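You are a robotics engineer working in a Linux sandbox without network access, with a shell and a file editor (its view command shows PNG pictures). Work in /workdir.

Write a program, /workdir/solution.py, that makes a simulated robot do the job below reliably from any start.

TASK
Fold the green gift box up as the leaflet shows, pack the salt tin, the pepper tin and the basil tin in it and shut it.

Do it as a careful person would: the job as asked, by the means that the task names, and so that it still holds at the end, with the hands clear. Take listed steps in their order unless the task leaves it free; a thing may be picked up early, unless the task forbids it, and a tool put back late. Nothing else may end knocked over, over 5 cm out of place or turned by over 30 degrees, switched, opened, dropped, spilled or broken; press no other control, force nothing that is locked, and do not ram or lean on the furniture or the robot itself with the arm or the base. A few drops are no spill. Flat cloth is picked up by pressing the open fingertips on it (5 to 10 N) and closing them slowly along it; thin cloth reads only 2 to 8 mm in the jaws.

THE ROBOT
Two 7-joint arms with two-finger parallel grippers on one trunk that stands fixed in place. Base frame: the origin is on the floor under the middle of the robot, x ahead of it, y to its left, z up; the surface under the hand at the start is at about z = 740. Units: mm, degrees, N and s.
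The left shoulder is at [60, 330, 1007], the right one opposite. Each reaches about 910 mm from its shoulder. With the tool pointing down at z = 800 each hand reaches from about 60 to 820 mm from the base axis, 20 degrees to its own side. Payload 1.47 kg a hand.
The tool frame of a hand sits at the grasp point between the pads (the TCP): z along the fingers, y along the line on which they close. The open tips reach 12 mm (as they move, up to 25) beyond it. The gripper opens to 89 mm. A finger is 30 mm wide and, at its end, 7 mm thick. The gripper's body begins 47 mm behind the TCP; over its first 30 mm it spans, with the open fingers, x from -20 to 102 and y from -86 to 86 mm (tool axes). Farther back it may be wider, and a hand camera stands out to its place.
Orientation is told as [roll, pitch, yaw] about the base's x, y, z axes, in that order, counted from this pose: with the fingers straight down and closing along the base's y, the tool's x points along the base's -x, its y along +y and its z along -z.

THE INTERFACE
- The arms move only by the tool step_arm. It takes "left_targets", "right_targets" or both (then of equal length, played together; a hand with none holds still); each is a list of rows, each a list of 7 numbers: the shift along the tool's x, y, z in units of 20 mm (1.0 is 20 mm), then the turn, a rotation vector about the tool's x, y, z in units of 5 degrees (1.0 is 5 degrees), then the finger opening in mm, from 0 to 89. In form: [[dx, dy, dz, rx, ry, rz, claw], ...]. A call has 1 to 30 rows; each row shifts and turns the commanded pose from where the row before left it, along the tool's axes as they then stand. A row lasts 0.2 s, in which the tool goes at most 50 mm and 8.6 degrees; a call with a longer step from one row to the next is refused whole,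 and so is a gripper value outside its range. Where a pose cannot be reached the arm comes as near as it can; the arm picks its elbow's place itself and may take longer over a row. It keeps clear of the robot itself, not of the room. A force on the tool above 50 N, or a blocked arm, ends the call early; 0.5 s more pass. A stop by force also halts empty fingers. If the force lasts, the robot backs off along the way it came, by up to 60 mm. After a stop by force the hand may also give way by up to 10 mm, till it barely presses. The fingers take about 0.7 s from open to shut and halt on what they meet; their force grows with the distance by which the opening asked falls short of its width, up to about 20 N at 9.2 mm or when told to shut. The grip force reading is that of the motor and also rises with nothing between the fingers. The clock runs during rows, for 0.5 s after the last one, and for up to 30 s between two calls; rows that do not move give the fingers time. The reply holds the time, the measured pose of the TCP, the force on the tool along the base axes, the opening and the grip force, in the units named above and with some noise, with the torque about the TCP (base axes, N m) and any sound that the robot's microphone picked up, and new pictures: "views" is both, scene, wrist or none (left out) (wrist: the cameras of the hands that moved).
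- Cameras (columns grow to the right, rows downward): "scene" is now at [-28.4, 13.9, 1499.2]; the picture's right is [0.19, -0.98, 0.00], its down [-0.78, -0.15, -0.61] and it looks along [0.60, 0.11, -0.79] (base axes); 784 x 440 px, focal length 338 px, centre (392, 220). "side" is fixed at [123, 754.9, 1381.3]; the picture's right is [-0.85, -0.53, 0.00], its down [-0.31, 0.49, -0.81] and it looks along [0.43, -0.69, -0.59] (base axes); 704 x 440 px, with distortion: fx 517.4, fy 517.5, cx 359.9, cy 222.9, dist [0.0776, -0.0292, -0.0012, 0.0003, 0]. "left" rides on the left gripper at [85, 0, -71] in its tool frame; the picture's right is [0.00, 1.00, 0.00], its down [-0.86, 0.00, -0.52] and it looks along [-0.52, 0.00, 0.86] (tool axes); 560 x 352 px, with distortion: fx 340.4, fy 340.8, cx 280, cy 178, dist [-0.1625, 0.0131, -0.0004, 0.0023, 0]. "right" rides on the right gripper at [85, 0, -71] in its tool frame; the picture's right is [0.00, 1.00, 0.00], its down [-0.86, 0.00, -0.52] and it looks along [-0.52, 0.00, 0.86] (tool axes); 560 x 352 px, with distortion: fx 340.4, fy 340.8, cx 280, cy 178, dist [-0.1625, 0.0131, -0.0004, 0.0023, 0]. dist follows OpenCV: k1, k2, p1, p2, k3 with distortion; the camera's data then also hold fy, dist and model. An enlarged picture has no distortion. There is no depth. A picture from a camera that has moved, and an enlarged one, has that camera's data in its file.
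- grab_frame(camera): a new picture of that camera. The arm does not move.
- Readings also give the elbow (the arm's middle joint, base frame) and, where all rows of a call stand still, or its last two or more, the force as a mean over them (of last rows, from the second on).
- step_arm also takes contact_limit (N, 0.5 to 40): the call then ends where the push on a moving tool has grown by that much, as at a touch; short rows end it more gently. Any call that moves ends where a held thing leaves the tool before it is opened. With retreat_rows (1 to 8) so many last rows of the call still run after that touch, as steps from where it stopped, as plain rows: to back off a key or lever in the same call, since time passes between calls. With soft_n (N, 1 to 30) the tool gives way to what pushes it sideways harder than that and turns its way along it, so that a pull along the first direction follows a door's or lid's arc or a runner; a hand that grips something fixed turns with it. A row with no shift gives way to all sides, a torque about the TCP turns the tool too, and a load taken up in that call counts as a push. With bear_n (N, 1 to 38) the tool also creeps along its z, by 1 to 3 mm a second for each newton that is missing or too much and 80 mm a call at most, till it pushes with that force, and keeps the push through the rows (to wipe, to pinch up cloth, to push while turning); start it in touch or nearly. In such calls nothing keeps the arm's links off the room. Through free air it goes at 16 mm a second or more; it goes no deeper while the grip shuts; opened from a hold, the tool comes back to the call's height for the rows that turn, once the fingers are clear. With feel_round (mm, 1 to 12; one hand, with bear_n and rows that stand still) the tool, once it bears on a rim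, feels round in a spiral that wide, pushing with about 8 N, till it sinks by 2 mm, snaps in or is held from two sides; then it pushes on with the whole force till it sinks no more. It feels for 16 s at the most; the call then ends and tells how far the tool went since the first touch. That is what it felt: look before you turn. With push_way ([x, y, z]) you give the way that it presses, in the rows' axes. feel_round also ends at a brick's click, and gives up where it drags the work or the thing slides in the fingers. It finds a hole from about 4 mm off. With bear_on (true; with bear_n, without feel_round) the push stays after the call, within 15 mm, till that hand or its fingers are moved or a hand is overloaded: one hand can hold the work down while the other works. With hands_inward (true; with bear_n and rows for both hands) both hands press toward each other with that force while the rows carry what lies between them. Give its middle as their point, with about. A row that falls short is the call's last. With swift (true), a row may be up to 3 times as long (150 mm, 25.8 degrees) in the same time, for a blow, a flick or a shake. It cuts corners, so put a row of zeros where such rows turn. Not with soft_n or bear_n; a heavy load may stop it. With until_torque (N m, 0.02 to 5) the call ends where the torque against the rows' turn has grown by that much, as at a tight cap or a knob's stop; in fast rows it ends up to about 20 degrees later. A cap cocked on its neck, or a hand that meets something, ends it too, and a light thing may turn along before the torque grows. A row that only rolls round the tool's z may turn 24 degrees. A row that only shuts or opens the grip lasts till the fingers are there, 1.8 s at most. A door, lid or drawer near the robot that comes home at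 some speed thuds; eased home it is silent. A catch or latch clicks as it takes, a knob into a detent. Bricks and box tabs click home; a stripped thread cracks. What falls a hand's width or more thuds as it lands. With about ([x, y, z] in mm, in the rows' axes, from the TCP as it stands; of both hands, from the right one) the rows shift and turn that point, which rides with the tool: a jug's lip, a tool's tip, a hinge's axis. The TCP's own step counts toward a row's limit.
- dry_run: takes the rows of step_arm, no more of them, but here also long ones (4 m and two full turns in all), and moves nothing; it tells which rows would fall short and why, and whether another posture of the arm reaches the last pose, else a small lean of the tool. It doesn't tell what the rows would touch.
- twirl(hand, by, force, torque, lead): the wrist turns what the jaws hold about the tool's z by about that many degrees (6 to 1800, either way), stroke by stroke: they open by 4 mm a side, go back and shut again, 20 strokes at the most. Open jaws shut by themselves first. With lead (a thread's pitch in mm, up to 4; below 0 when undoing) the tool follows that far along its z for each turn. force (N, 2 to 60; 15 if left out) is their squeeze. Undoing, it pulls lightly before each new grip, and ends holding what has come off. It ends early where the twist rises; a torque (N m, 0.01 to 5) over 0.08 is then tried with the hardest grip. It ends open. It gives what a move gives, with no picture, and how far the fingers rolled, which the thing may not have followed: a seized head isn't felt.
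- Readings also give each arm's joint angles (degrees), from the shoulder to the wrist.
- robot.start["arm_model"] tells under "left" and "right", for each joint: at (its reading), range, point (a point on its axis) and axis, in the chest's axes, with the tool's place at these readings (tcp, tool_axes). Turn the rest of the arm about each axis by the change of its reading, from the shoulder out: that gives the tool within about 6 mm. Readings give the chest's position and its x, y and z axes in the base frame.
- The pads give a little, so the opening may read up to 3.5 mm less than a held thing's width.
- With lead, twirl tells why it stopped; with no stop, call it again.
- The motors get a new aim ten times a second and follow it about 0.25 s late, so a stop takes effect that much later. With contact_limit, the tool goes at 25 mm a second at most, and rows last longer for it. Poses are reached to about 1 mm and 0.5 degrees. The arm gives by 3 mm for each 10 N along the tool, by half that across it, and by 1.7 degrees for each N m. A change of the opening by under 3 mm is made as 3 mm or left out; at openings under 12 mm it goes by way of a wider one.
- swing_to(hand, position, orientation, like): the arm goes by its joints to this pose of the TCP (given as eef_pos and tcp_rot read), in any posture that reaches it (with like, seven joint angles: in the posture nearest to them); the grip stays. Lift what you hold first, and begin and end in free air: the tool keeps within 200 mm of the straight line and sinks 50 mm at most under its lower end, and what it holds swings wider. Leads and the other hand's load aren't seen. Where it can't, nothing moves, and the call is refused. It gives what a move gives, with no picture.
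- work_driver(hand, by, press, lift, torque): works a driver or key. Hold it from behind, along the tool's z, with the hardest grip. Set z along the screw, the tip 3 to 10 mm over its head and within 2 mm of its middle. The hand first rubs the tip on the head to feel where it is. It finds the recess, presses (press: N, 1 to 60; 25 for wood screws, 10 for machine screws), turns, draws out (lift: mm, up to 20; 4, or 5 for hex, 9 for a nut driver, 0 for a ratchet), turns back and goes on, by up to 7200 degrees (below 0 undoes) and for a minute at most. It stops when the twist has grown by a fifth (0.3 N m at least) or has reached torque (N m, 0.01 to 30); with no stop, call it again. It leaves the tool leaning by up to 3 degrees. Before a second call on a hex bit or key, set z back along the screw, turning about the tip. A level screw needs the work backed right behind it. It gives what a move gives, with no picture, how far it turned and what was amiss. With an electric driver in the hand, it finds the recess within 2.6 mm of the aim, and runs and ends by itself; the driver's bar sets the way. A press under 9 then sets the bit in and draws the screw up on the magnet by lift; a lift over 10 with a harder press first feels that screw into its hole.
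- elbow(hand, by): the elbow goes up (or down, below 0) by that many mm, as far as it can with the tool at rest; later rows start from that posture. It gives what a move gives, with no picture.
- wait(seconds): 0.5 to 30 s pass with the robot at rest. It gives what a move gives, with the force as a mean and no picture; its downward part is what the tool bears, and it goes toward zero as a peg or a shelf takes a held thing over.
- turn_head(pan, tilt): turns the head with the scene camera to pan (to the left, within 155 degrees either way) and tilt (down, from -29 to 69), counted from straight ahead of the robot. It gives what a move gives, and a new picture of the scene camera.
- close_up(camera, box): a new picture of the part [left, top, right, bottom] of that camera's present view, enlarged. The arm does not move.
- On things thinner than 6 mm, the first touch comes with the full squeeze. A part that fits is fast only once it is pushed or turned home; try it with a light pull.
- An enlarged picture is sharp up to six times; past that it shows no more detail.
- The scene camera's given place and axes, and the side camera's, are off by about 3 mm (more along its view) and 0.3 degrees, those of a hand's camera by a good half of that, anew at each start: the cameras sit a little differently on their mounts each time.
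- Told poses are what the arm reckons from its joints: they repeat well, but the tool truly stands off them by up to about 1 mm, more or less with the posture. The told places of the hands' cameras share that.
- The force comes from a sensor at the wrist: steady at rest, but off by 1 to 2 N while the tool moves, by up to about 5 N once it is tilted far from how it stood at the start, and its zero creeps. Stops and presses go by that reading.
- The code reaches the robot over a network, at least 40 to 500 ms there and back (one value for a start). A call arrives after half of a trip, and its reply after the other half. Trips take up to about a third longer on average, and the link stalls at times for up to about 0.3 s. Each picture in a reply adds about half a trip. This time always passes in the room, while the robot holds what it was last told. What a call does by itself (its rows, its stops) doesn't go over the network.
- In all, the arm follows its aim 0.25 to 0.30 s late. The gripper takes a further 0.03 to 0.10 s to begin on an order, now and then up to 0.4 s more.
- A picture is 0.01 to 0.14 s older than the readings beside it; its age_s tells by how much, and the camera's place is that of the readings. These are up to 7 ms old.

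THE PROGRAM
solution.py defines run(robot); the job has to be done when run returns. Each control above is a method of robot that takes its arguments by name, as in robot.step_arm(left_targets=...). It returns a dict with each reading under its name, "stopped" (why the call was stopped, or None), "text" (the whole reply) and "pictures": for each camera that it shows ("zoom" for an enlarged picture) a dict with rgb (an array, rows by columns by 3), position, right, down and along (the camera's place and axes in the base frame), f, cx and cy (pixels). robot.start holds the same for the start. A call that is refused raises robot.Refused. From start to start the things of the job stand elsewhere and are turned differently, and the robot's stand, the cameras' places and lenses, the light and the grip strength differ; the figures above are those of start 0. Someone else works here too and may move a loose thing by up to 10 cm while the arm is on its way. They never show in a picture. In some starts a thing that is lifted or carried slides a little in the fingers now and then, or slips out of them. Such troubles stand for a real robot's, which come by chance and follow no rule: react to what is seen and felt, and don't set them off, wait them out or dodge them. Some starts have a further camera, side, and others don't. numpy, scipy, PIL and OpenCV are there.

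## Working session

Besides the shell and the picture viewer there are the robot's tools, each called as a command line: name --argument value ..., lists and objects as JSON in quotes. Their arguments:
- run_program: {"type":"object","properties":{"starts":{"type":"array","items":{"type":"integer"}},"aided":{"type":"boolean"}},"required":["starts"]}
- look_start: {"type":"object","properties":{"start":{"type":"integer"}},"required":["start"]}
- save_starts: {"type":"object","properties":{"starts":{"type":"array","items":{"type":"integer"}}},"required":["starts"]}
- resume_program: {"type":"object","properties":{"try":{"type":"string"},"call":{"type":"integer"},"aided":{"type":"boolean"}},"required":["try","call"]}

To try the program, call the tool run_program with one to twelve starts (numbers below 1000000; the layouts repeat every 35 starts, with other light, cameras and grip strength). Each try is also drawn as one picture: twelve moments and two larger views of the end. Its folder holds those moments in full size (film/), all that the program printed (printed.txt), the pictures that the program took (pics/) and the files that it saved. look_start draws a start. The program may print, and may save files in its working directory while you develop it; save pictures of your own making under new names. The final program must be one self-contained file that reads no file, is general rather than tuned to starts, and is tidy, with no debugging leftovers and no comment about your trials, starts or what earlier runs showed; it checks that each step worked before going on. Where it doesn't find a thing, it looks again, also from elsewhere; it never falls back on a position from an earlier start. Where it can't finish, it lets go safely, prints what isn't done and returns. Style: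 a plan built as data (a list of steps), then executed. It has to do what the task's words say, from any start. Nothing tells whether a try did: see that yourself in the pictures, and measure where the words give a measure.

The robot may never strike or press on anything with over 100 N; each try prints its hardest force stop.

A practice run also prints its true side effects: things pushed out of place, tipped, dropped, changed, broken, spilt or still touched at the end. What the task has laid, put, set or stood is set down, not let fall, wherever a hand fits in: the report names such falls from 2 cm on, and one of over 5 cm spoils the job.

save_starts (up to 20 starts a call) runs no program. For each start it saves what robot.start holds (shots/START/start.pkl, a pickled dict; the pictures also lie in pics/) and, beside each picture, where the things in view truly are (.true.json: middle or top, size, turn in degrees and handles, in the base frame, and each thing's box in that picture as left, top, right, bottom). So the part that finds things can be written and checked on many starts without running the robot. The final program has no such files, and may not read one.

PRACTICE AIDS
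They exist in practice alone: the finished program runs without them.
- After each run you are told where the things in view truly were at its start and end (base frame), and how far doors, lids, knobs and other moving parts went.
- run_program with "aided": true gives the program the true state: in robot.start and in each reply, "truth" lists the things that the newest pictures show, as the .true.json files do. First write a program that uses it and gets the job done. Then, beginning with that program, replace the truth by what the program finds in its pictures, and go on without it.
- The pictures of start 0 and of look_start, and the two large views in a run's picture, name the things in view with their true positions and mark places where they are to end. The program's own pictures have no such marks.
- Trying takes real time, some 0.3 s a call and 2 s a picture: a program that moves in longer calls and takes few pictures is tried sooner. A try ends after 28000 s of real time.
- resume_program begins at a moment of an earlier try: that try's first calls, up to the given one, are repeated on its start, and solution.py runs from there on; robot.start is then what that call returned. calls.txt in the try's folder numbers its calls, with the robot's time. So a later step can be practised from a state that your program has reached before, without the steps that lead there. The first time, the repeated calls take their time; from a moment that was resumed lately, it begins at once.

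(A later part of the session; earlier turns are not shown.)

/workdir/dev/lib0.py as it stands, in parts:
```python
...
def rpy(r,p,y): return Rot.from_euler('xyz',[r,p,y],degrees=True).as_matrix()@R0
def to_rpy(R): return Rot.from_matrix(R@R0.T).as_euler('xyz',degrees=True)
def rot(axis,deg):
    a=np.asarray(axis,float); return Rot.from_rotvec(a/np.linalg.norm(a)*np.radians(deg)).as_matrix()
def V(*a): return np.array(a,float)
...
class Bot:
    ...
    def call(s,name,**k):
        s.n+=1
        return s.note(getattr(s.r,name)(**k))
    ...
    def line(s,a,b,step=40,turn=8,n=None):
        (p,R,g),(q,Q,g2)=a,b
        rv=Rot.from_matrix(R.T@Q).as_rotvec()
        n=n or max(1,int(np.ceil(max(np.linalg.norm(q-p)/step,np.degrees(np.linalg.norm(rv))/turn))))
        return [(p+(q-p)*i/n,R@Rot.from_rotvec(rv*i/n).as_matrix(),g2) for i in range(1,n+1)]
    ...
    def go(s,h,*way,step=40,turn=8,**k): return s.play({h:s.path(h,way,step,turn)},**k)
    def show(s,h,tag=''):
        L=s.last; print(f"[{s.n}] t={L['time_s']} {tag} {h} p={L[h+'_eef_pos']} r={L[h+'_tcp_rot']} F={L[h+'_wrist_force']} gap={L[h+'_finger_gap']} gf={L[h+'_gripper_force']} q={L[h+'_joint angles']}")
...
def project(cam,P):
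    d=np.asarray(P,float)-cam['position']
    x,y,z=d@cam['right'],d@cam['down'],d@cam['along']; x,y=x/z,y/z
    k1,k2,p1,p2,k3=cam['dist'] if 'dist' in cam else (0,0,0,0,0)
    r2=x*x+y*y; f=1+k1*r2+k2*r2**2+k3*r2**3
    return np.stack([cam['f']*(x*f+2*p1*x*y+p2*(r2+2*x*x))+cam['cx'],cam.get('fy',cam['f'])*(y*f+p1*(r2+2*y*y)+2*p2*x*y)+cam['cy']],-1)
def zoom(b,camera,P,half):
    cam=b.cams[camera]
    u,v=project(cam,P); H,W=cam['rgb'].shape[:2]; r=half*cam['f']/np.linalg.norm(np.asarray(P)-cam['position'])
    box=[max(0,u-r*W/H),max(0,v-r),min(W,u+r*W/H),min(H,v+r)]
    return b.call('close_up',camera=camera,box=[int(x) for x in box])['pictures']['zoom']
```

```bash
cd /workdir; cat runs/003_start9/printed.txt | head -120; ls runs/003_start9/pics runs/003_start9; cat runs/003_start9/calls.txt
```

```text
time_s: 1.9
left_eef_pos: [524.9, -17.6, 1046.4]
left_tcp_rot: [0.0, 20.5, -0.3]
left_wrist_force: [-0.1, 0.4, 0.0]
left_ft_torque: [-0.02, 0.01, 0.01]
left_finger_gap: 88.9
left_gripper_force: 0.0
left_joint angles: [30.0, 53.9, 7.2, 21.6, 6.8, 121.5, -142.4]
left_elbow: [287.9, 190.9, 1137.9]
left hand out of reach, approached as far as the arm can: row 4 (row 4: the arm is stretched; short by 27.0 mm and 4.0 degrees)
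right_eef_pos: [395.1, -384.6, 1027.3]
right_tcp_rot: [0.1, -0.2, 0.1]
right_wrist_force: [-0.2, 0.1, -0.3]
right_ft_torque: [-0.01, -0.04, 0.0]
right_finger_gap: 88.9
right_gripper_force: 0.1
right_joint angles: [65.4, -54.1, -50.5, 129.7, -38.7, 91.1, -151.1]
right_elbow: [6.0, -544.9, 1205.9]
left joints allow a turn about the tool's z of: [30.0, -320.0]
right joints allow a turn about the tool's z of: [360.0, -60.0]
chest position: [-0.1, -0.1, 1007.0]
chest axes: [[1.0, 0.0, 0.0], [0.0, 1.0, 0.0], [0.0, 0.0, 1.0]]
head pan, tilt: [-3.7, 53.7]
[1] t=1.9  left p=[524.9, -17.6, 1046.4] r=[0.0, 20.5, -0.3] F=[-0.1, 0.4, 0.0] gap=88.9 gf=0.0 q=[30.0, 53.9, 7.2, 21.6, 6.8, 121.5, -142.4]
time_s: 5.5
left_eef_pos: [449.2, 200.1, 789.4]
left_tcp_rot: [-0.1, 0.2, 0.2]
left_wrist_force: [0.2, -0.4, -0.1]
left_ft_torque: [0.06, 0.03, 0.0]
left_finger_gap: 0.0
left_gripper_force: 22.6
left_joint angles: [14.4, 7.9, 3.9, 141.1, -0.7, 31.2, -160.9]
left_elbow: [148.0, 304.0, 1289.9]
right_eef_pos: [395.1, -384.7, 1027.2]
right_tcp_rot: [0.1, -0.2, 0.1]
right_wrist_force: [0.1, 0.2, 0.1]
right_ft_torque: [-0.02, 0.01, 0.0]
right_finger_gap: 88.9
right_gripper_force: 0.2
right_joint angles: [65.4, -54.1, -50.5, 129.8, -38.7, 91.0, -151.1]
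right_elbow: [6.0, -544.9, 1205.9]
left joints allow a turn about the tool's z of: [20.0, -340.0]
chest position: [-0.1, -0.1, 1007.0]
chest axes: [[1.0, 0.0, 0.0], [0.0, 1.0, 0.0], [0.0, 0.0, 1.0]]
head pan, tilt: [-3.7, 53.7]
   STOP stopped in row 2 (left hand): the force on the tool changed by as much as was asked; the commanded pose now lies on the row's line, as far along as the tool got
time_s: 7.5
left_eef_pos: [449.9, 199.8, 764.5]
left_tcp_rot: [-0.1, 0.2, 0.2]
left_wrist_force: [-0.6, 0.1, 1.3]
left_ft_torque: [0.04, -0.02, 0.01]
left_finger_gap: 0.0
left_gripper_force: 22.7
left_joint angles: [14.3, 12.1, 3.9, 141.2, -1.6, 26.8, -160.3]
left_elbow: [168.0, 298.9, 1283.2]
right_eef_pos: [395.0, -384.7, 1027.2]
right_tcp_rot: [0.1, -0.2, 0.1]
right_wrist_force: [0.1, 0.1, -0.2]
right_ft_torque: [-0.01, 0.02, 0.0]
right_finger_gap: 88.9
right_gripper_force: 0.1
right_joint angles: [65.4, -54.1, -50.5, 129.7, -38.7, 91.0, -151.1]
right_elbow: [6.0, -544.9, 1205.9]
left joints allow a turn about the tool's z of: [20.0, -360.0]
chest position: [-0.1, -0.1, 1007.0]
chest axes: [[1.0, 0.0, 0.0], [0.0, 1.0, 0.0], [0.0, 0.0, 1.0]]
head pan, tilt: [-3.7, 53.7]
stopped in row 2 (left hand): the force on the tool changed by as much as was asked; the commanded pose now lies on the row's line, as far along as the tool got
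[7] t=8.7  left p=[449.8, 199.8, 764.5] r=[-0.1, 0.2, 0.1] F=[0.1, -0.1, 0.4] gap=0.0 gf=22.7 q=[14.3, 12.1, 3.9, 141.3, -1.6, 26.8, -160.3]
[8] t=9.5  left p=[448.7, 200.3, 794.3] r=[-0.1, 0.1, 0.2] F=[-0.3, 0.0, 0.1] gap=0.0 gf=22.7 q=[13.9, 7.1, 4.5, 141.1, -0.8, 31.9, -160.8]
   STOP stopped in row 2 (left hand): the force on the tool changed by as much as was asked; the commanded pose now lies on the row's line, as far along as the tool got
[12] t=13.7 89 left p=[450.8, 200.1, 752.4] r=[0.0, 0.2, 0.2] F=[-0.1, -0.4, 0.8] gap=88.9 gf=0.4 q=[13.8, 14.3, 4.3, 141.1, -2.4, 24.9, -159.7]
   STOP stopped in row 2 (left hand): the force on the tool changed by as much as was asked; the commanded pose now lies on the row's line, as far along as the tool got
[15] t=18.2 60 left p=[450.1, 200.5, 761.2] r=[0.0, 0.0, 0.5] F=[-0.4, 0.1, 1.8] gap=60.0 gf=0.2 q=[13.1, 12.6, 5.0, 141.4, -2.4, 26.0, -159.3]
   STOP stopped in row 2 (left hand): the force on the tool changed by as much as was asked; the commanded pose now lies on the row's line, as far along as the tool got
[18] t=22.6 40 left p=[449.4, 200.3, 764.2] r=[-0.1, 0.0, 0.5] F=[-0.3, 0.0, 1.1] gap=39.9 gf=0.0 q=[12.5, 12.0, 5.6, 141.5, -2.5, 26.5, -159.3]
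   STOP stopped in row 2 (left hand): the force on the tool changed by as much as was asked; the commanded pose now lies on the row's line, as far along as the tool got
[21] t=27.3 20 left p=[450.3, 199.7, 765.3] r=[-0.1, -0.1, 0.5] F=[0.1, 0.1, 0.8] gap=20.1 gf=0.0 q=[12.1, 11.9, 6.1, 141.4, -2.7, 26.6, -159.1]
   STOP stopped in row 2 (left hand): the force on the tool changed by as much as was asked; the commanded pose now lies on the row's line, as far along as the tool got
[24] t=31.9 10 left p=[449.8, 200.2, 765.2] r=[-0.1, -0.1, 0.5] F=[-0.1, 0.0, 0.9] gap=9.9 gf=0.1 q=[11.6, 11.9, 6.5, 141.5, -2.9, 26.6, -159.0]
[26] t=35.7  left p=[450.8, 99.7, 900.6] r=[0.1, 0.1, 90.1] F=[-0.5, 0.2, 0.0] gap=0.0 gf=22.8 q=[20.8, 1.7, 9.7, 126.6, -0.2, 51.8, -59.3]
[26] t=35.7  right p=[450.3, -200.3, 949.8] r=[0.1, -0.1, 0.1] F=[-0.3, 0.1, 0.2] gap=88.9 gf=0.0 q=[94.1, -30.1, -67.3, 129.1, -30.2, 66.5, -137.3]
[27] t=38.3  right p=[449.6, -163.2, 950.8] r=[14.0, -40.6, 53.0] F=[0.1, -0.6, 0.3] gap=88.9 gf=0.1 q=[102.3, -115.7, -68.9, 143.3, -80.9, 81.2, -175.5]
time_s: 38.3
left_eef_pos: [450.8, 99.8, 900.3]
left_tcp_rot: [0.2, 0.1, 89.9]
left_wrist_force: [-0.1, 0.0, 0.1]
left_ft_torque: [0.01, -0.02, -0.01]
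left_finger_gap: 0.0
left_gripper_force: 23.0
left_joint angles: [20.8, 1.7, 9.7, 126.6, -0.2, 51.8, -59.5]
left_elbow: [112.9, 300.2, 1298.1]
right_eef_pos: [449.6, -163.2, 950.8]
right_tcp_rot: [14.0, -40.6, 53.0]
right_wrist_force: [0.1, -0.6, 0.3]
right_ft_torque: [0.05, 0.02, 0.04]
right_finger_gap: 88.9
right_gripper_force: 0.1
right_joint angles: [102.3, -115.7, -68.9, 143.3, -80.9, 81.2, -175.5]
right_elbow: [166.1, -585.0, 897.1]
right hand out of reach, approached as far as the arm can: row 10 (row 10: joint 2, 7 at its end (1 is at the shoulder); short by 3.0 mm and 8.0 degrees)
right joints allow a turn about the tool's z of: [360.0, 0.0]
chest position: [-0.1, -0.1, 1007.0]
chest axes: [[1.0, 0.0001, 0.0], [-0.0001, 1.0, 0.0], [0.0, 0.0, 1.0]]
head pan, tilt: [-3.7, 53.7]
16 {'left front ear': -0.0, 'left outer wall': -0.0, 'left wall top': 0.0, 'left inner wall': 0.0, 'front wall': 0.0, 'left back ear': 0.0, 'back wall': -0.0, 'right front ear': -0.0, 'left lid wing': 0.0, 'right outer wall': -0.0, 'right inner wall': 0.0, 'right back ear': 0.0, 'right wall top': 0.0}
runs/003_start9:
calls.txt
film
film.png
pics
printed.txt
solution.py

runs/003_start9/pics:
000_left.json
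000_left.png
000_right.json
000_right.png
000_scene.json
000_scene.png
000_side.json
000_side.png
001_left.json
001_left.png
001_right.json
001_right.png
002_zoom.json
002_zoom.png
003_zoom.json
003_zoom.png
004_zoom.json
004_zoom.png
010_zoom.json
010_zoom.png
011_zoom.json
011_zoom.png
033_right.json
033_right.png
1 1.9 s step_arm
2 2.1 s close_up
3 2.2 s close_up
4 2.3 s close_up
5 5.5 s step_arm
6 7.5 s step_arm
7 8.7 s step_arm
8 9.5 s step_arm
9 9.6 s close_up
10 9.8 s close_up
11 11.2 s step_arm
12 13.7 s step_arm
13 14.6 s step_arm
14 16.1 s step_arm
15 18.2 s step_arm
16 19.0 s step_arm
17 20.6 s step_arm
18 22.6 s step_arm
19 23.5 s step_arm
20 25.3 s step_arm
21 27.3 s step_arm
22 28.2 s step_arm
23 29.9 s step_arm
24 31.9 s step_arm
25 32.7 s step_arm
26 35.7 s step_arm
27 38.3 s step_arm
```

View /workdir/runs/003_start9/film.png

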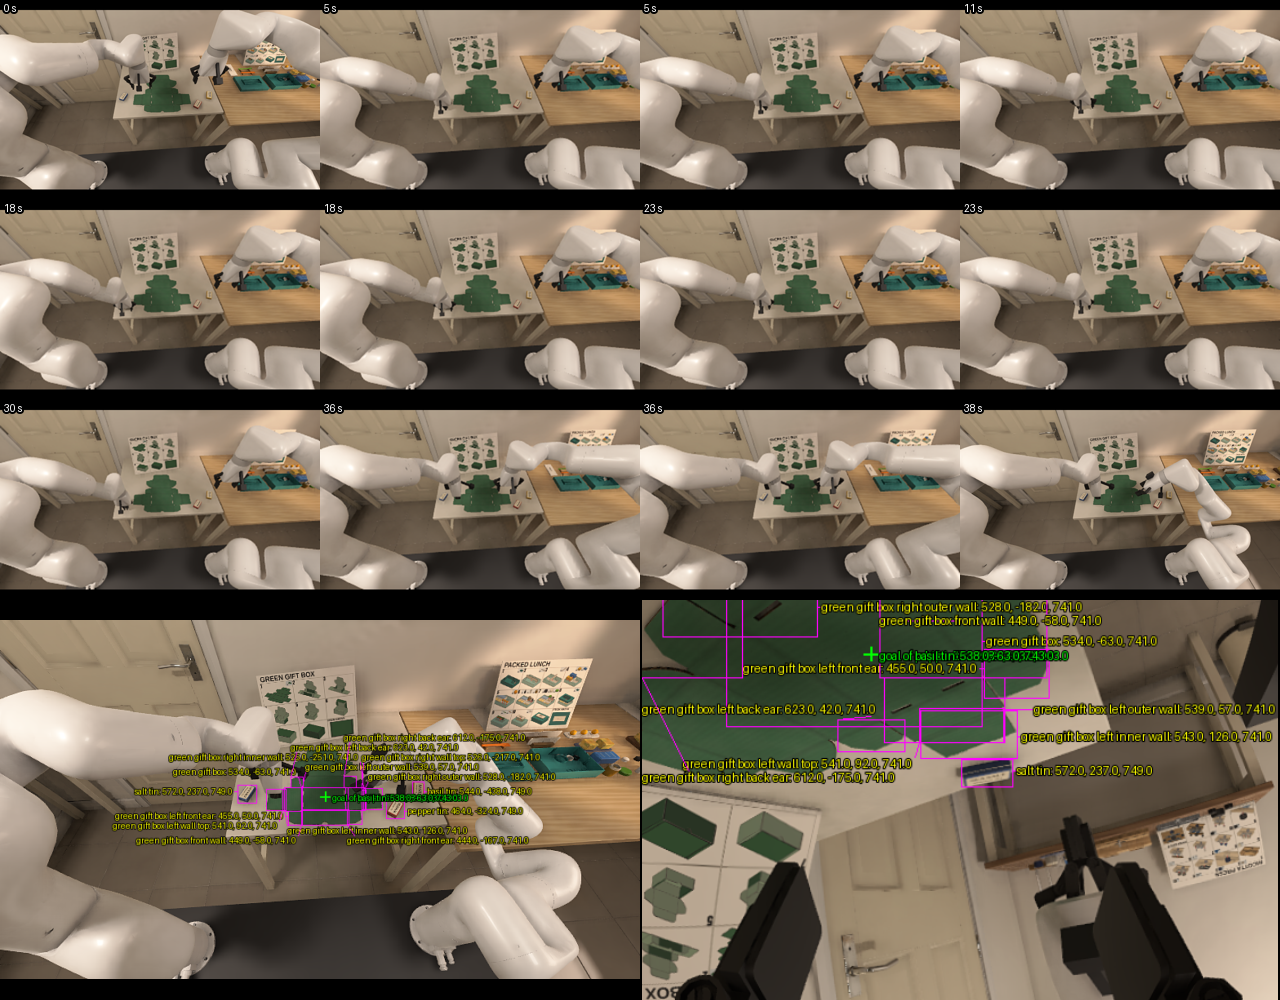

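```bash
cd /workdir; cat > dev/mont.py <<'EOF'
import sys
from PIL import Image, ImageDraw
out=sys.argv[1]; cols=int(sys.argv[2]); fs=sys.argv[3:]
ims=[Image.open(f).convert('RGB') for f in fs]
w=max(i.width for i in ims); h=max(i.height for i in ims)
sc=min(1,1900/(w*cols)); w=int(w*sc); h=int(h*sc)
W=Image.new('RGB',(w*cols,h*((len(ims)+cols-1)//cols)))
for i,im in enumerate(ims):
    im=im.resize((int(im.width*sc),int(im.height*sc)),Image.LANCZOS); ImageDraw.Draw(im).text((4,2),fs[i].split('/')[-1],fill=(255,255,0))
    W.paste(im,((i%cols)*w,(i//cols)*h))
W.save(out)
EOF
python3 dev/mont.py pics/m.png 2 runs/003_start9/pics/{001_left,002_zoom,003_zoom,010_zoom,011_zoom,033_right}.png
```

```text
(no output)
```

View /workdir/pics/m.png

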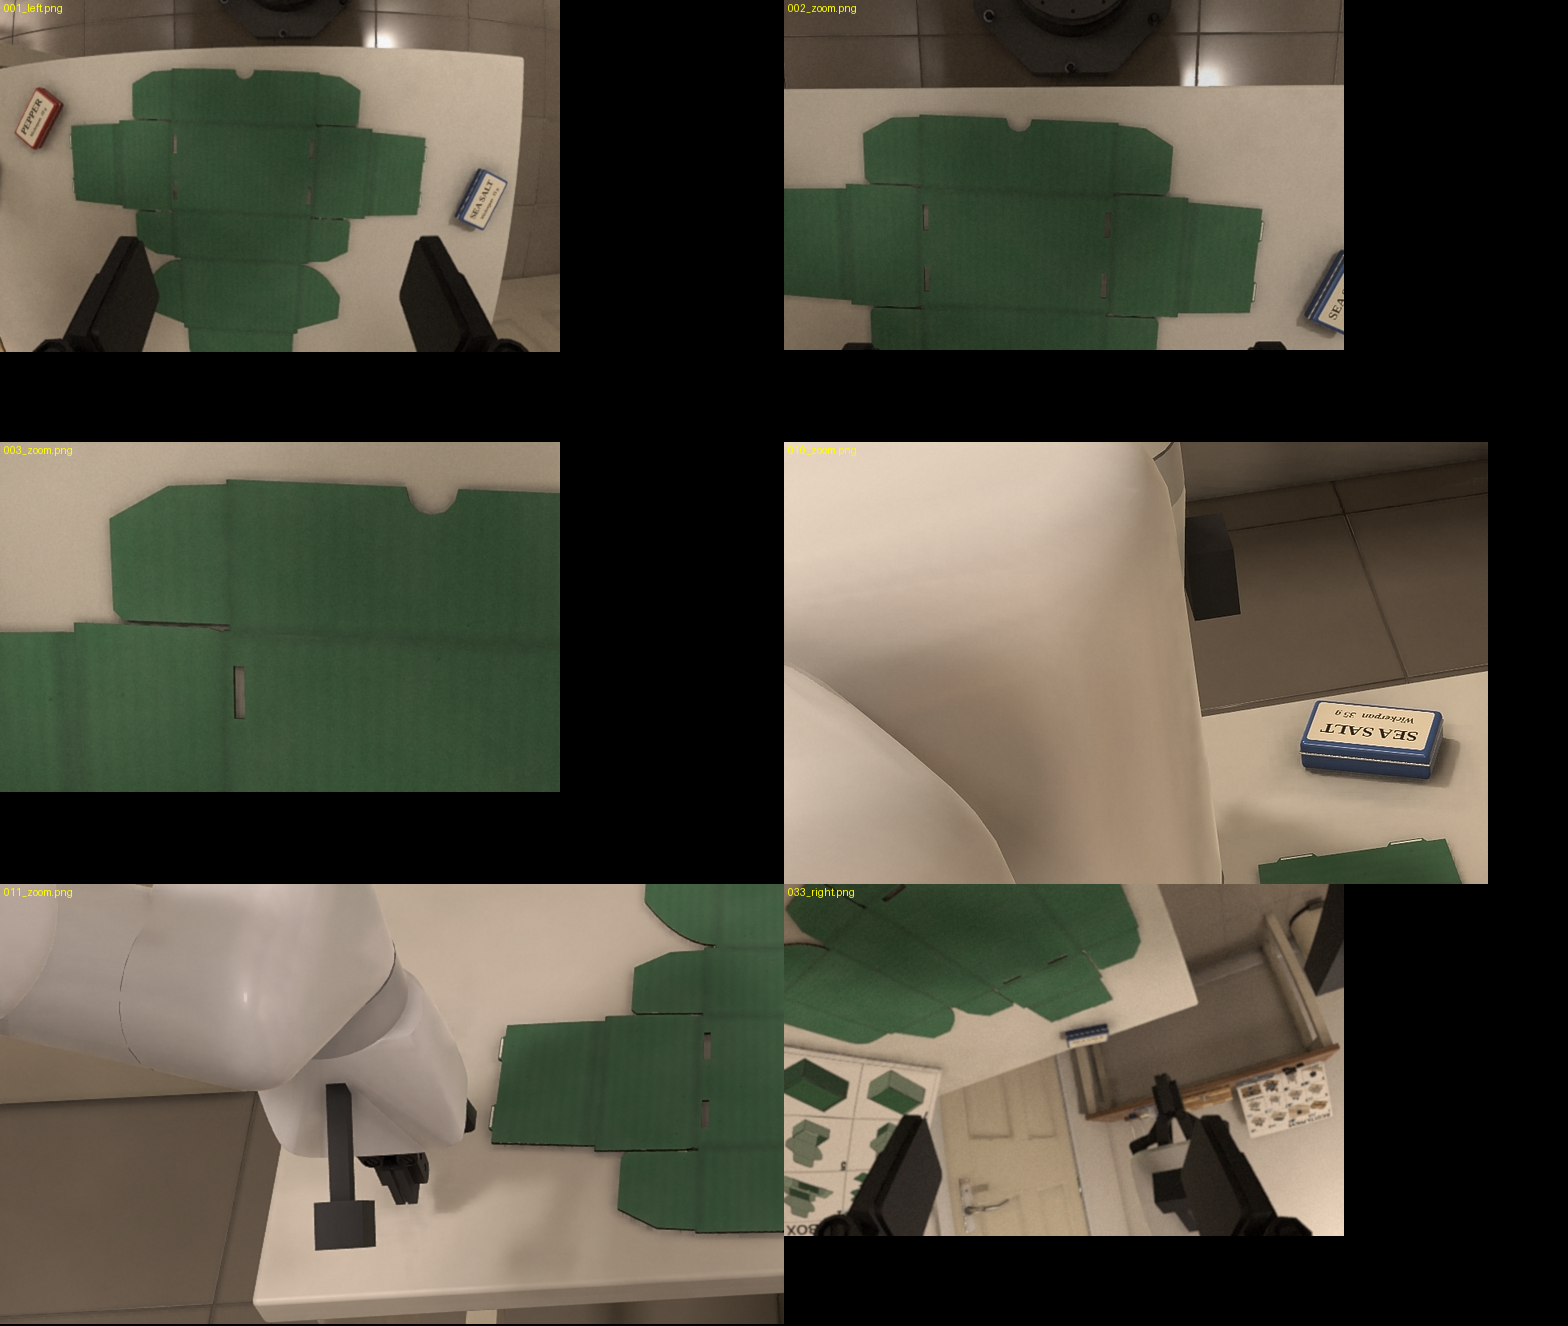

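```bash
cd /workdir; cat > dev/kin.py <<'EOF'
class Kin:
    def __init__(s,m,chest):
        s.at=np.array(m['at'],float); s.rng=np.array(m['range'],float)
        s.pt=np.array(m['point'],float)+np.array(chest); s.ax=np.array(m['axis'],float); s.ax/=np.linalg.norm(s.ax,axis=1)[:,None]
        s.tcp=np.array(m['tcp'],float)+np.array(chest); s.R=np.array(m['tool_axes'],float).T
        u,_,vt=np.linalg.svd(s.R); s.R=u@vt
    def fk(s,q):
        R=np.eye(3); t=np.zeros(3); P=[];A=[]
        Rs=Rot.from_rotvec(s.ax*np.radians(np.asarray(q)-s.at)[:,None]).as_matrix()
        for i in range(7):
            P.append(R@s.pt[i]+t); A.append(R@s.ax[i])
            t=R@(s.pt[i]-Rs[i]@s.pt[i])+t; R=R@Rs[i]
        return R@s.tcp+t,R@s.R,np.array(P),np.array(A)
    def ik(s,p,R,q,pull=None,it=60):
        q=np.array(q,float)
        for k in range(it):
            t,Q,P,A=s.fk(q)
            e=np.r_[(p-t)/200,Rot.from_matrix(R@Q.T).as_rotvec()]
            J=np.c_[np.cross(A,t-P)/200,A].T
            Ji=J.T@np.linalg.inv(J@J.T+1e-3*np.eye(6))
            d=Ji@e
            if pull is not None and k<it-10: d+=(np.eye(7)-Ji@J)@np.radians(pull-q)*0.3
            elif np.linalg.norm(e)<1e-4: break
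            d=np.degrees(d); d*=min(1,15/max(1e-9,np.abs(d).max()))
            q=np.clip(q+d,s.rng[:,0]+3,s.rng[:,1]-3)
        t,Q,P,A=s.fk(q)
        return q,np.linalg.norm(p-t)+200*np.linalg.norm(Rot.from_matrix(R@Q.T).as_rotvec())
EOF
cat > dev/t1.py <<'EOF'
exec(open('dev/lib0.py').read()); exec(open('dev/kin.py').read())
d=pickle.load(open('shots/9/start.pkl','rb'))
K={h:Kin(d['arm_model'][h],d['chest position']) for h in('left','right')}
np.set_printoptions(precision=1,suppress=True,linewidth=150)
for h in K:
    t,R,P,A=K[h].fk(np.zeros(7)); print(h,t,R,P,A,sep='\n')
t,R,P,A=K['right'].fk([102.3, -115.7, -68.9, 143.3, -80.9, 81.2, -175.5]); print(t,to_rpy(R))
cam=np.array([-29,-5,1497.])
p=V(420,0,1150); v=(p-cam)/np.linalg.norm(p-cam)
z=V(0,-1,0)
for name,x in (('xaway',v),('xtoward',-v),('xup',np.cross(v,z)),('xdown',-np.cross(v,z))):
    R=np.c_[x,np.cross(z,x),z]
    print(name,to_rpy(R),K['left'].ik(p,R,[30,0,0,120,0,60,0],it=200))
EOF
python3 dev/t1.py
python3 - <<'EOF'
exec(open('/workdir/dev/lib0.py').read())
import json,cv2
from PIL import Image
def load(f):
    c=json.load(open(f+'.json')); c={k:np.array(v) if isinstance(v,list) else v for k,v in c.items()}; c['rgb']=np.array(Image.open(f+'.png').convert('RGB')); return c
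c=load('/workdir/runs/003_start9/pics/001_left')
a=np.radians(-92.7); Rz=rot(Z,-92.7)
s=3
u,v=np.meshgrid(np.arange(-240,240,1/s),np.arange(300,-140,-1/s))
P=np.stack([u,v,np.full_like(u,2)],-1)@Rz.T+V(534,-63,741)
m=project(c,P).astype(np.float32)
im=cv2.remap(c['rgb'],m[...,0]-.5,m[...,1]-.5,cv2.INTER_CUBIC)
for k in range(-240,300,20):
    cv2.line(im,((k+240)*s,0),((k+240)*s,3000),(255,255,255) if k%100==0 else (120,120,120),1); cv2.line(im,(0,(300-k)*s),(3000,(300-k)*s),(255,255,255) if k%100==0 else (120,120,120),1)
Image.fromarray(im).save('/workdir/pics/m.png')
EOF
```

```text
left
[ -41.   329.9 1889.4]
[[-1.  0.  0.]
 [-0. -1. -0.]
 [ 0. -0.  1.]]
[[  59.9  329.9 1007. ]
 [  59.9  329.9 1007. ]
 [  59.9  330.  1300. ]
 [ 112.4  329.9 1300. ]
 [  34.9  329.9 1642.6]
 [  34.9  329.9 1642.6]
 [ -41.1  329.9 1739.6]]
[[ 0.  0. -1.]
 [ 0.  1.  0.]
 [-0.  0. -1.]
 [-0.  1. -0.]
 [-0.  0. -1.]
 [-0.  1.  0.]
 [-0.  0. -1.]]
right
[ -41.1 -330.1 1889.1]
[[-1.  0. -0.]
 [-0. -1. -0.]
 [-0. -0.  1.]]
[[  59.9 -330.1 1007. ]
 [  59.9 -330.1 1007. ]
 [  59.9 -330.1 1300. ]
 [ 112.4 -330.1 1299.9]
 [  34.9 -330.1 1642.4]
 [  34.9 -330.1 1642.4]
 [ -41.1 -330.1 1739.3]]
[[ 0.  0.  1.]
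 [-0.  1.  0.]
 [-0. -0.  1.]
 [-0.  1. -0.]
 [-0.  0.  1.]
 [-0.  1. -0.]
 [-0. -0.  1.]]
[ 449.2 -163.4  950.8] [ 14.  -40.5  53.1]
xaway [  89.8  -37.7 -179.7] (array([ 24.4, -15.3,  -7.7, 136.5,  97.3,  74.2,   5.1]), np.float64(0.011407732563698914))
xtoward [-89.8  37.7   0.3] (array([ 114. ,  -80. ,  -70. ,  144.1,    2.1,    9.9, -122. ]), np.float64(0.003455121634359964))
xup [-90.  -52.3  -0. ] (array([ 20.3, -15.1,  -4.1, 136.5,  97.8,  75.6,  95.1]), np.float64(0.0077382472390965795))
xdown [ 90.   52.3 180. ] (array([ 48.4, -17.4, -28.8, 136.3,  94.1,  68.2, -85.6]), np.float64(0.021623054014343782))
```

View /workdir/pics/m.png

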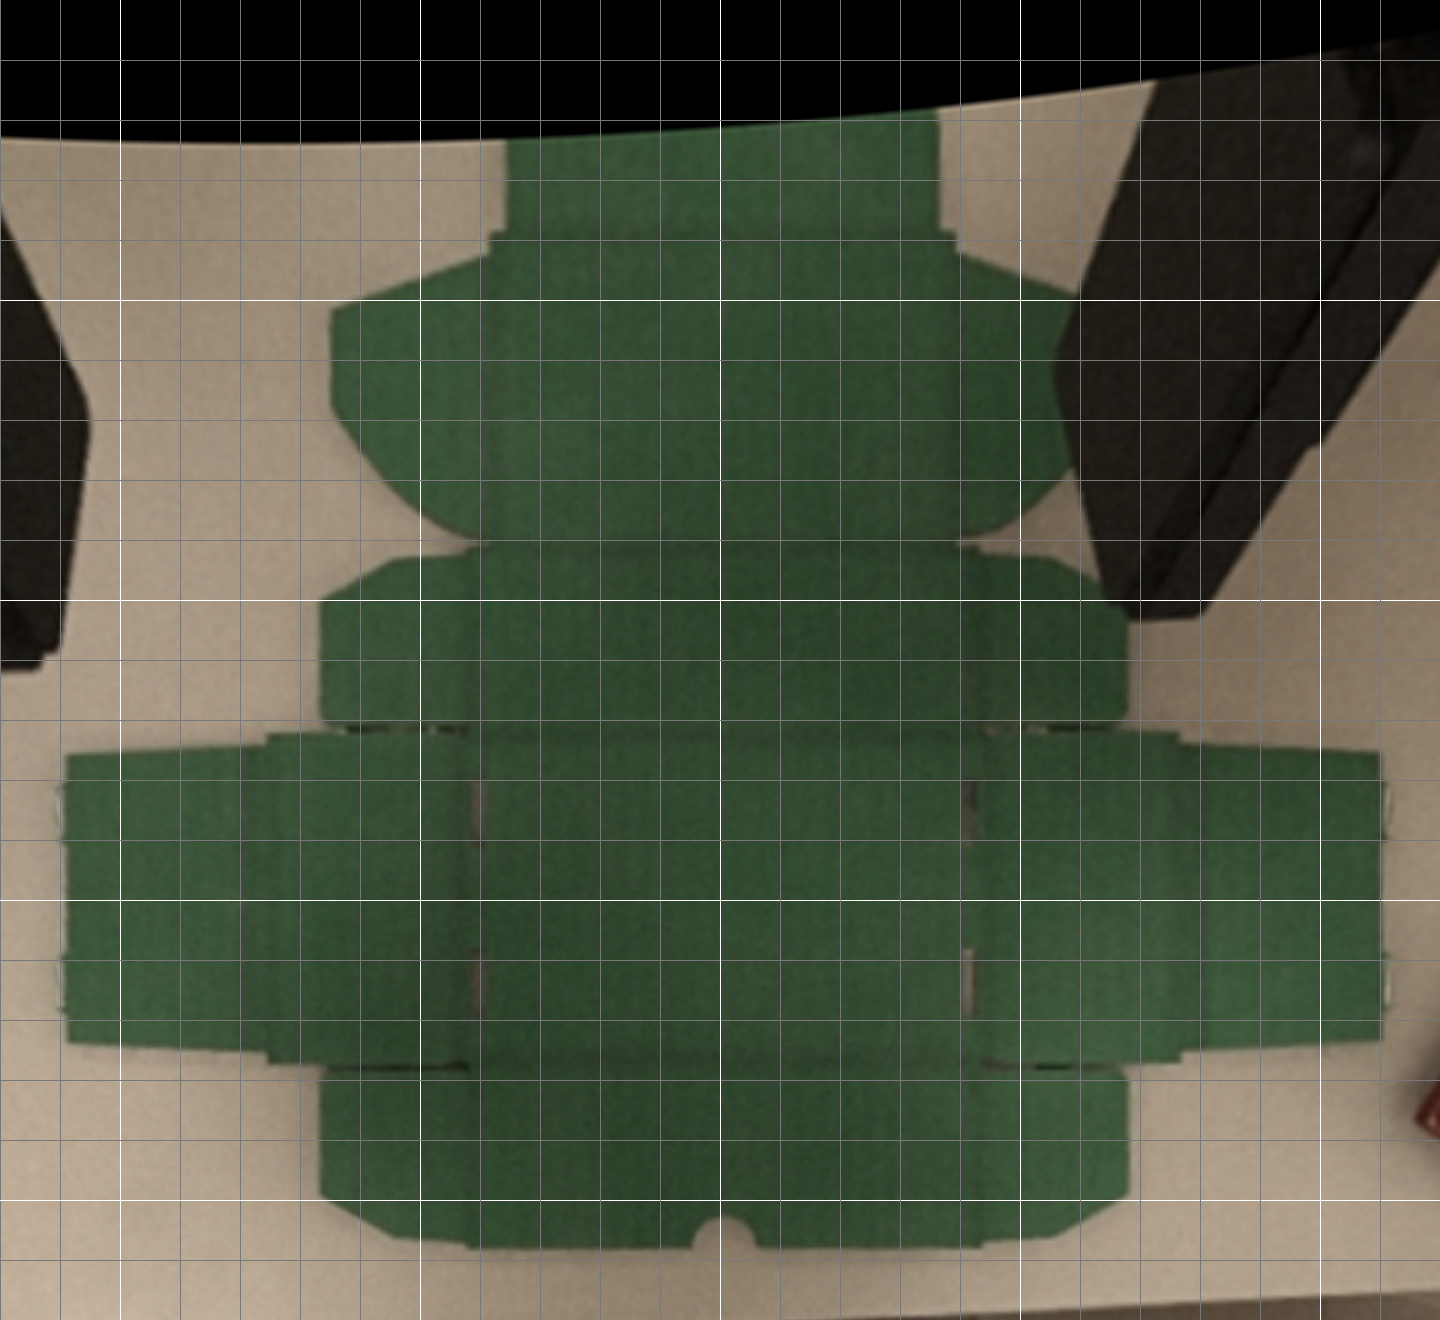

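```bash
cd /workdir; cat > dev/e2.py <<'EOF'
def run(robot):
    b=Bot(robot); b.cams=dict(robot.start['pictures'])
    b.go('right',(V(300,-500,1000),))
    r=b.call('turn_head',pan=0,tilt=38); b.cams.update(r['pictures'])
    cam=b.cams['scene']['position']
    p=V(420,0,1150); v=(p-cam)/np.linalg.norm(p-cam); z=V(0,-1,0); z=z-v*(z@v); z/=np.linalg.norm(z)
    for name,x,like in (('xaway',v,[24.4,-15.3,-7.7,136.5,97.3,74.2,5.1]),('xup',np.cross(v,z),[20.3,-15.1,-4.1,136.5,97.8,75.6,95.1])):
        R=np.c_[x,np.cross(z,x),z]
        r=b.call('swing_to',hand='left',position=p.tolist(),orientation=to_rpy(R).tolist(),like=like)
        for g in ((89,40,0) if name=='xaway' else (0,)):
            b.go('left',(None,None,g),(None,),(None,),(None,),(None,))
            b.show('left')
            zoom(b,'scene',p-z*90,130)
            zoom(b,'scene',p-z*20,50)
EOF
cat dev/lib0.py dev/e2.py > solution.py
```

```text
(no output)
```

run_program --starts '[9]' --aided true

```text
start 9: the program ran to its end; ended at 18 s after 16 calls; force stops 0; side effects: none; picture: runs/004_start9/film.png
truly, at the start (base frame, mm): green gift box middle [534.0, -63.0, 741.0], turned -93.0 degrees; salt tin middle [572.0, 237.0, 749.0], turned 156.0 degrees; green gift box inside top [538.0, -63.0, 743.0], turned -93.0 degrees; pepper tin middle [464.0, -324.0, 749.0], turned 143.0 degrees; basil tin middle [544.0, -438.0, 749.0], turned 162.0 degrees; green gift box left front ear middle [455.0, 50.0, 741.0], turned to -0.0 degrees (shut 90.0, open 0.0); green gift box left outer wall middle [539.0, 57.0, 741.0], turned to -0.0 degrees (shut 90.0, open 0.0); green gift box left wall top middle [541.0, 92.0, 741.0], turned to 0.0 degrees (shut 90.0, open 0.0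); green gift box left inner wall middle [543.0, 126.0, 741.0], turned to 0.0 degrees (shut 90.0, open 0.0); green gift box front wall middle [449.0, -58.0, 741.0], turned to 0.0 degrees (shut 90.0, open 0.0); green gift box left back ear middle [623.0, 42.0, 741.0], turned to 0.0 degrees (shut 90.0, open 0.0); green gift box back wall middle [619.0, -67.0, 741.0], turned to -0.0 degrees (shut 90.0, open 0.0); green gift box right front ear middle [444.0, -167.0, 741.0], turned to -0.0 degrees (shut 90.0, open 0.0); green gift box left lid wing middle [708.0, 29.0, 741.0], turned to 0.0 degrees (shut 90.0, open 0.0); green gift box right outer wall middle [528.0, -182.0, 741.0], turned to -0.0 degrees (shut 90.0, open 0.0); green gift box right inner wall middle [525.0, -251.0, 741.0], turned to 0.0 degrees (shut 90.0, open 0.0)
truly, at the end (base frame, mm): green gift box middle [534.0, -63.0, 741.0], turned -93.0 degrees; salt tin middle [572.0, 237.0, 749.0], turned 156.0 degrees; green gift box inside top [538.0, -63.0, 743.0], turned -93.0 degrees; pepper tin middle [464.0, -324.0, 749.0], turned 143.0 degrees; basil tin middle [544.0, -438.0, 749.0], turned 162.0 degrees; green gift box left front ear middle [455.0, 50.0, 741.0], turned to -0.0 degrees (shut 90.0, open 0.0); green gift box front wall middle [449.0, -58.0, 741.0], turned to 0.0 degrees (shut 90.0, open 0.0); green gift box right inner wall middle [525.0, -251.0, 741.0], turned to 0.0 degrees (shut 90.0, open 0.0); green gift box left outer wall middle [539.0, 57.0, 741.0], turned to -0.0 degrees (shut 90.0, open 0.0); green gift box left wall top middle [541.0, 92.0, 741.0], turned to 0.0 degrees (shut 90.0, open 0.0); green gift box right front ear middle [444.0, -167.0, 741.0], turned to -0.0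 degrees (shut 90.0, open 0.0); green gift box right wall top middle [526.0, -217.0, 741.0], turned to 0.0 degrees (shut 90.0, open 0.0); green gift box left inner wall middle [543.0, 126.0, 741.0], turned to 0.0 degrees (shut 90.0, open 0.0)
truly, parts that move: green gift box left front ear turns from 90 (shut) to 0 (open) degrees: -0 at the start, -0 to -0 on the way, -0 at the end; green gift box left outer wall turns from 90 (shut) to 0 (open) degrees: -0 at the start, -0 to -0 on the way, -0 at the end; green gift box left wall top turns from 90 (shut) to 0 (open) degrees: 0 at the start, 0 to 0 on the way, 0 at the end; green gift box left inner wall turns from 90 (shut) to 0 (open) degrees: 0 at the start, 0 to 0 on the way, 0 at the end; green gift box front wall turns from 90 (shut) to 0 (open) degrees: 0 at the start, 0 to 0 on the way, 0 at the end; green gift box left back ear turns from 90 (shut) to 0 (open) degrees: 0 at the start, 0 to 0 on the way, 0 at the end; green gift box back wall turns from 90 (shut) to 0 (open) degrees: -0 at the start, -0 to -0 on the way, -0 at the end; green gift box right front ear turns from 90 (shut) to 0 (open) degrees: -0 at the start, -0 to -0 on the way, -0 at the end
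[4] t=8.8  left p=[420.0, 0.1, 1149.9] r=[89.7, -40.3, 180.0] F=[0.0, -0.1, 0.0] gap=88.9 gf=0.1 q=[24.4, -15.0, -7.8, 136.2, 96.9, 74.7, 7.7]
[7] t=11.1  left p=[420.0, 0.2, 1149.9] r=[89.7, -40.3, 180.0] F=[-0.1, -0.1, 0.1] gap=40.3 gf=0.1 q=[24.4, -15.0, -7.8, 136.2, 96.9, 74.7, 7.8]
[10] t=13.4  left p=[420.1, 0.2, 1149.9] r=[89.7, -40.3, 180.0] F=[-0.1, -0.1, 0.1] gap=0.0 gf=20.8 q=[24.4, -15.0, -7.8, 136.2, 96.9, 74.7, 7.8]
[14] t=17.8  left p=[419.9, 0.0, 1150.3] r=[-89.7, -49.7, -0.2] F=[0.2, -0.1, -0.1] gap=0.0 gf=20.7 q=[25.1, -15.2, -8.3, 136.3, 97.0, 74.3, 97.7]
```

```bash
cd /workdir; cat > dev/util.py <<'EOF'
exec(open('/workdir/dev/lib0.py').read())
import json,cv2,glob
from PIL import Image
def load(f):
    f=f.replace('.png','')
    c=json.load(open(f+'.json')); c={k:np.array(v) if isinstance(v,list) else v for k,v in c.items()}; c['rgb']=np.array(Image.open(f+'.png').convert('RGB')); return c
EOF
python3 - <<'EOF'
exec(open('/workdir/dev/util.py').read())
fs=sorted(glob.glob('runs/004_start9/pics/*zoom.png')); print(fs)
out=[]
for i,f in enumerate(fs[::2]):
    c=load(f); R=rpy(89.7,-40.3,180) if i<3 else rpy(-89.7,-49.7,-.2)
    s=3
    u,v=np.meshgrid(np.arange(-200,40,1/s),np.arange(-110,110,1/s))
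    P=np.stack([np.zeros_like(u),v,u] if i<3 else [v,np.zeros_like(u),u],-1)@R.T+V(420,0,1150)
    m=project(c,P).astype(np.float32)
    im=cv2.remap(c['rgb'],m[...,0]-.5,m[...,1]-.5,cv2.INTER_CUBIC)
    im=(255*(im/255.)**0.6).astype(np.uint8)
    for k in range(-200,110,20):
        col=(255,0,0) if k%100==0 else (0,120,255)
        cv2.line(im,((k+200)*s,0),((k+200)*s,3000),col,1); cv2.line(im,(0,(110+k)*s),(3000,(110+k)*s),col,1)
    out.append(im)
Image.fromarray(np.vstack([np.hstack(out[:2]),np.hstack(out[2:])])).save('pics/m.png')
ims=[(255*(load(f)['rgb']/255.)**0.5).astype(np.uint8) for f in fs[1::2]]
Image.fromarray(np.vstack([np.hstack(ims[:2]),np.hstack(ims[2:])])).save('pics/m2.png')
EOF
```

```text
['runs/004_start9/pics/006_zoom.png', 'runs/004_start9/pics/007_zoom.png', 'runs/004_start9/pics/009_zoom.png', 'runs/004_start9/pics/010_zoom.png', 'runs/004_start9/pics/012_zoom.png', 'runs/004_start9/pics/013_zoom.png', 'runs/004_start9/pics/017_zoom.png', 'runs/004_start9/pics/018_zoom.png']
```

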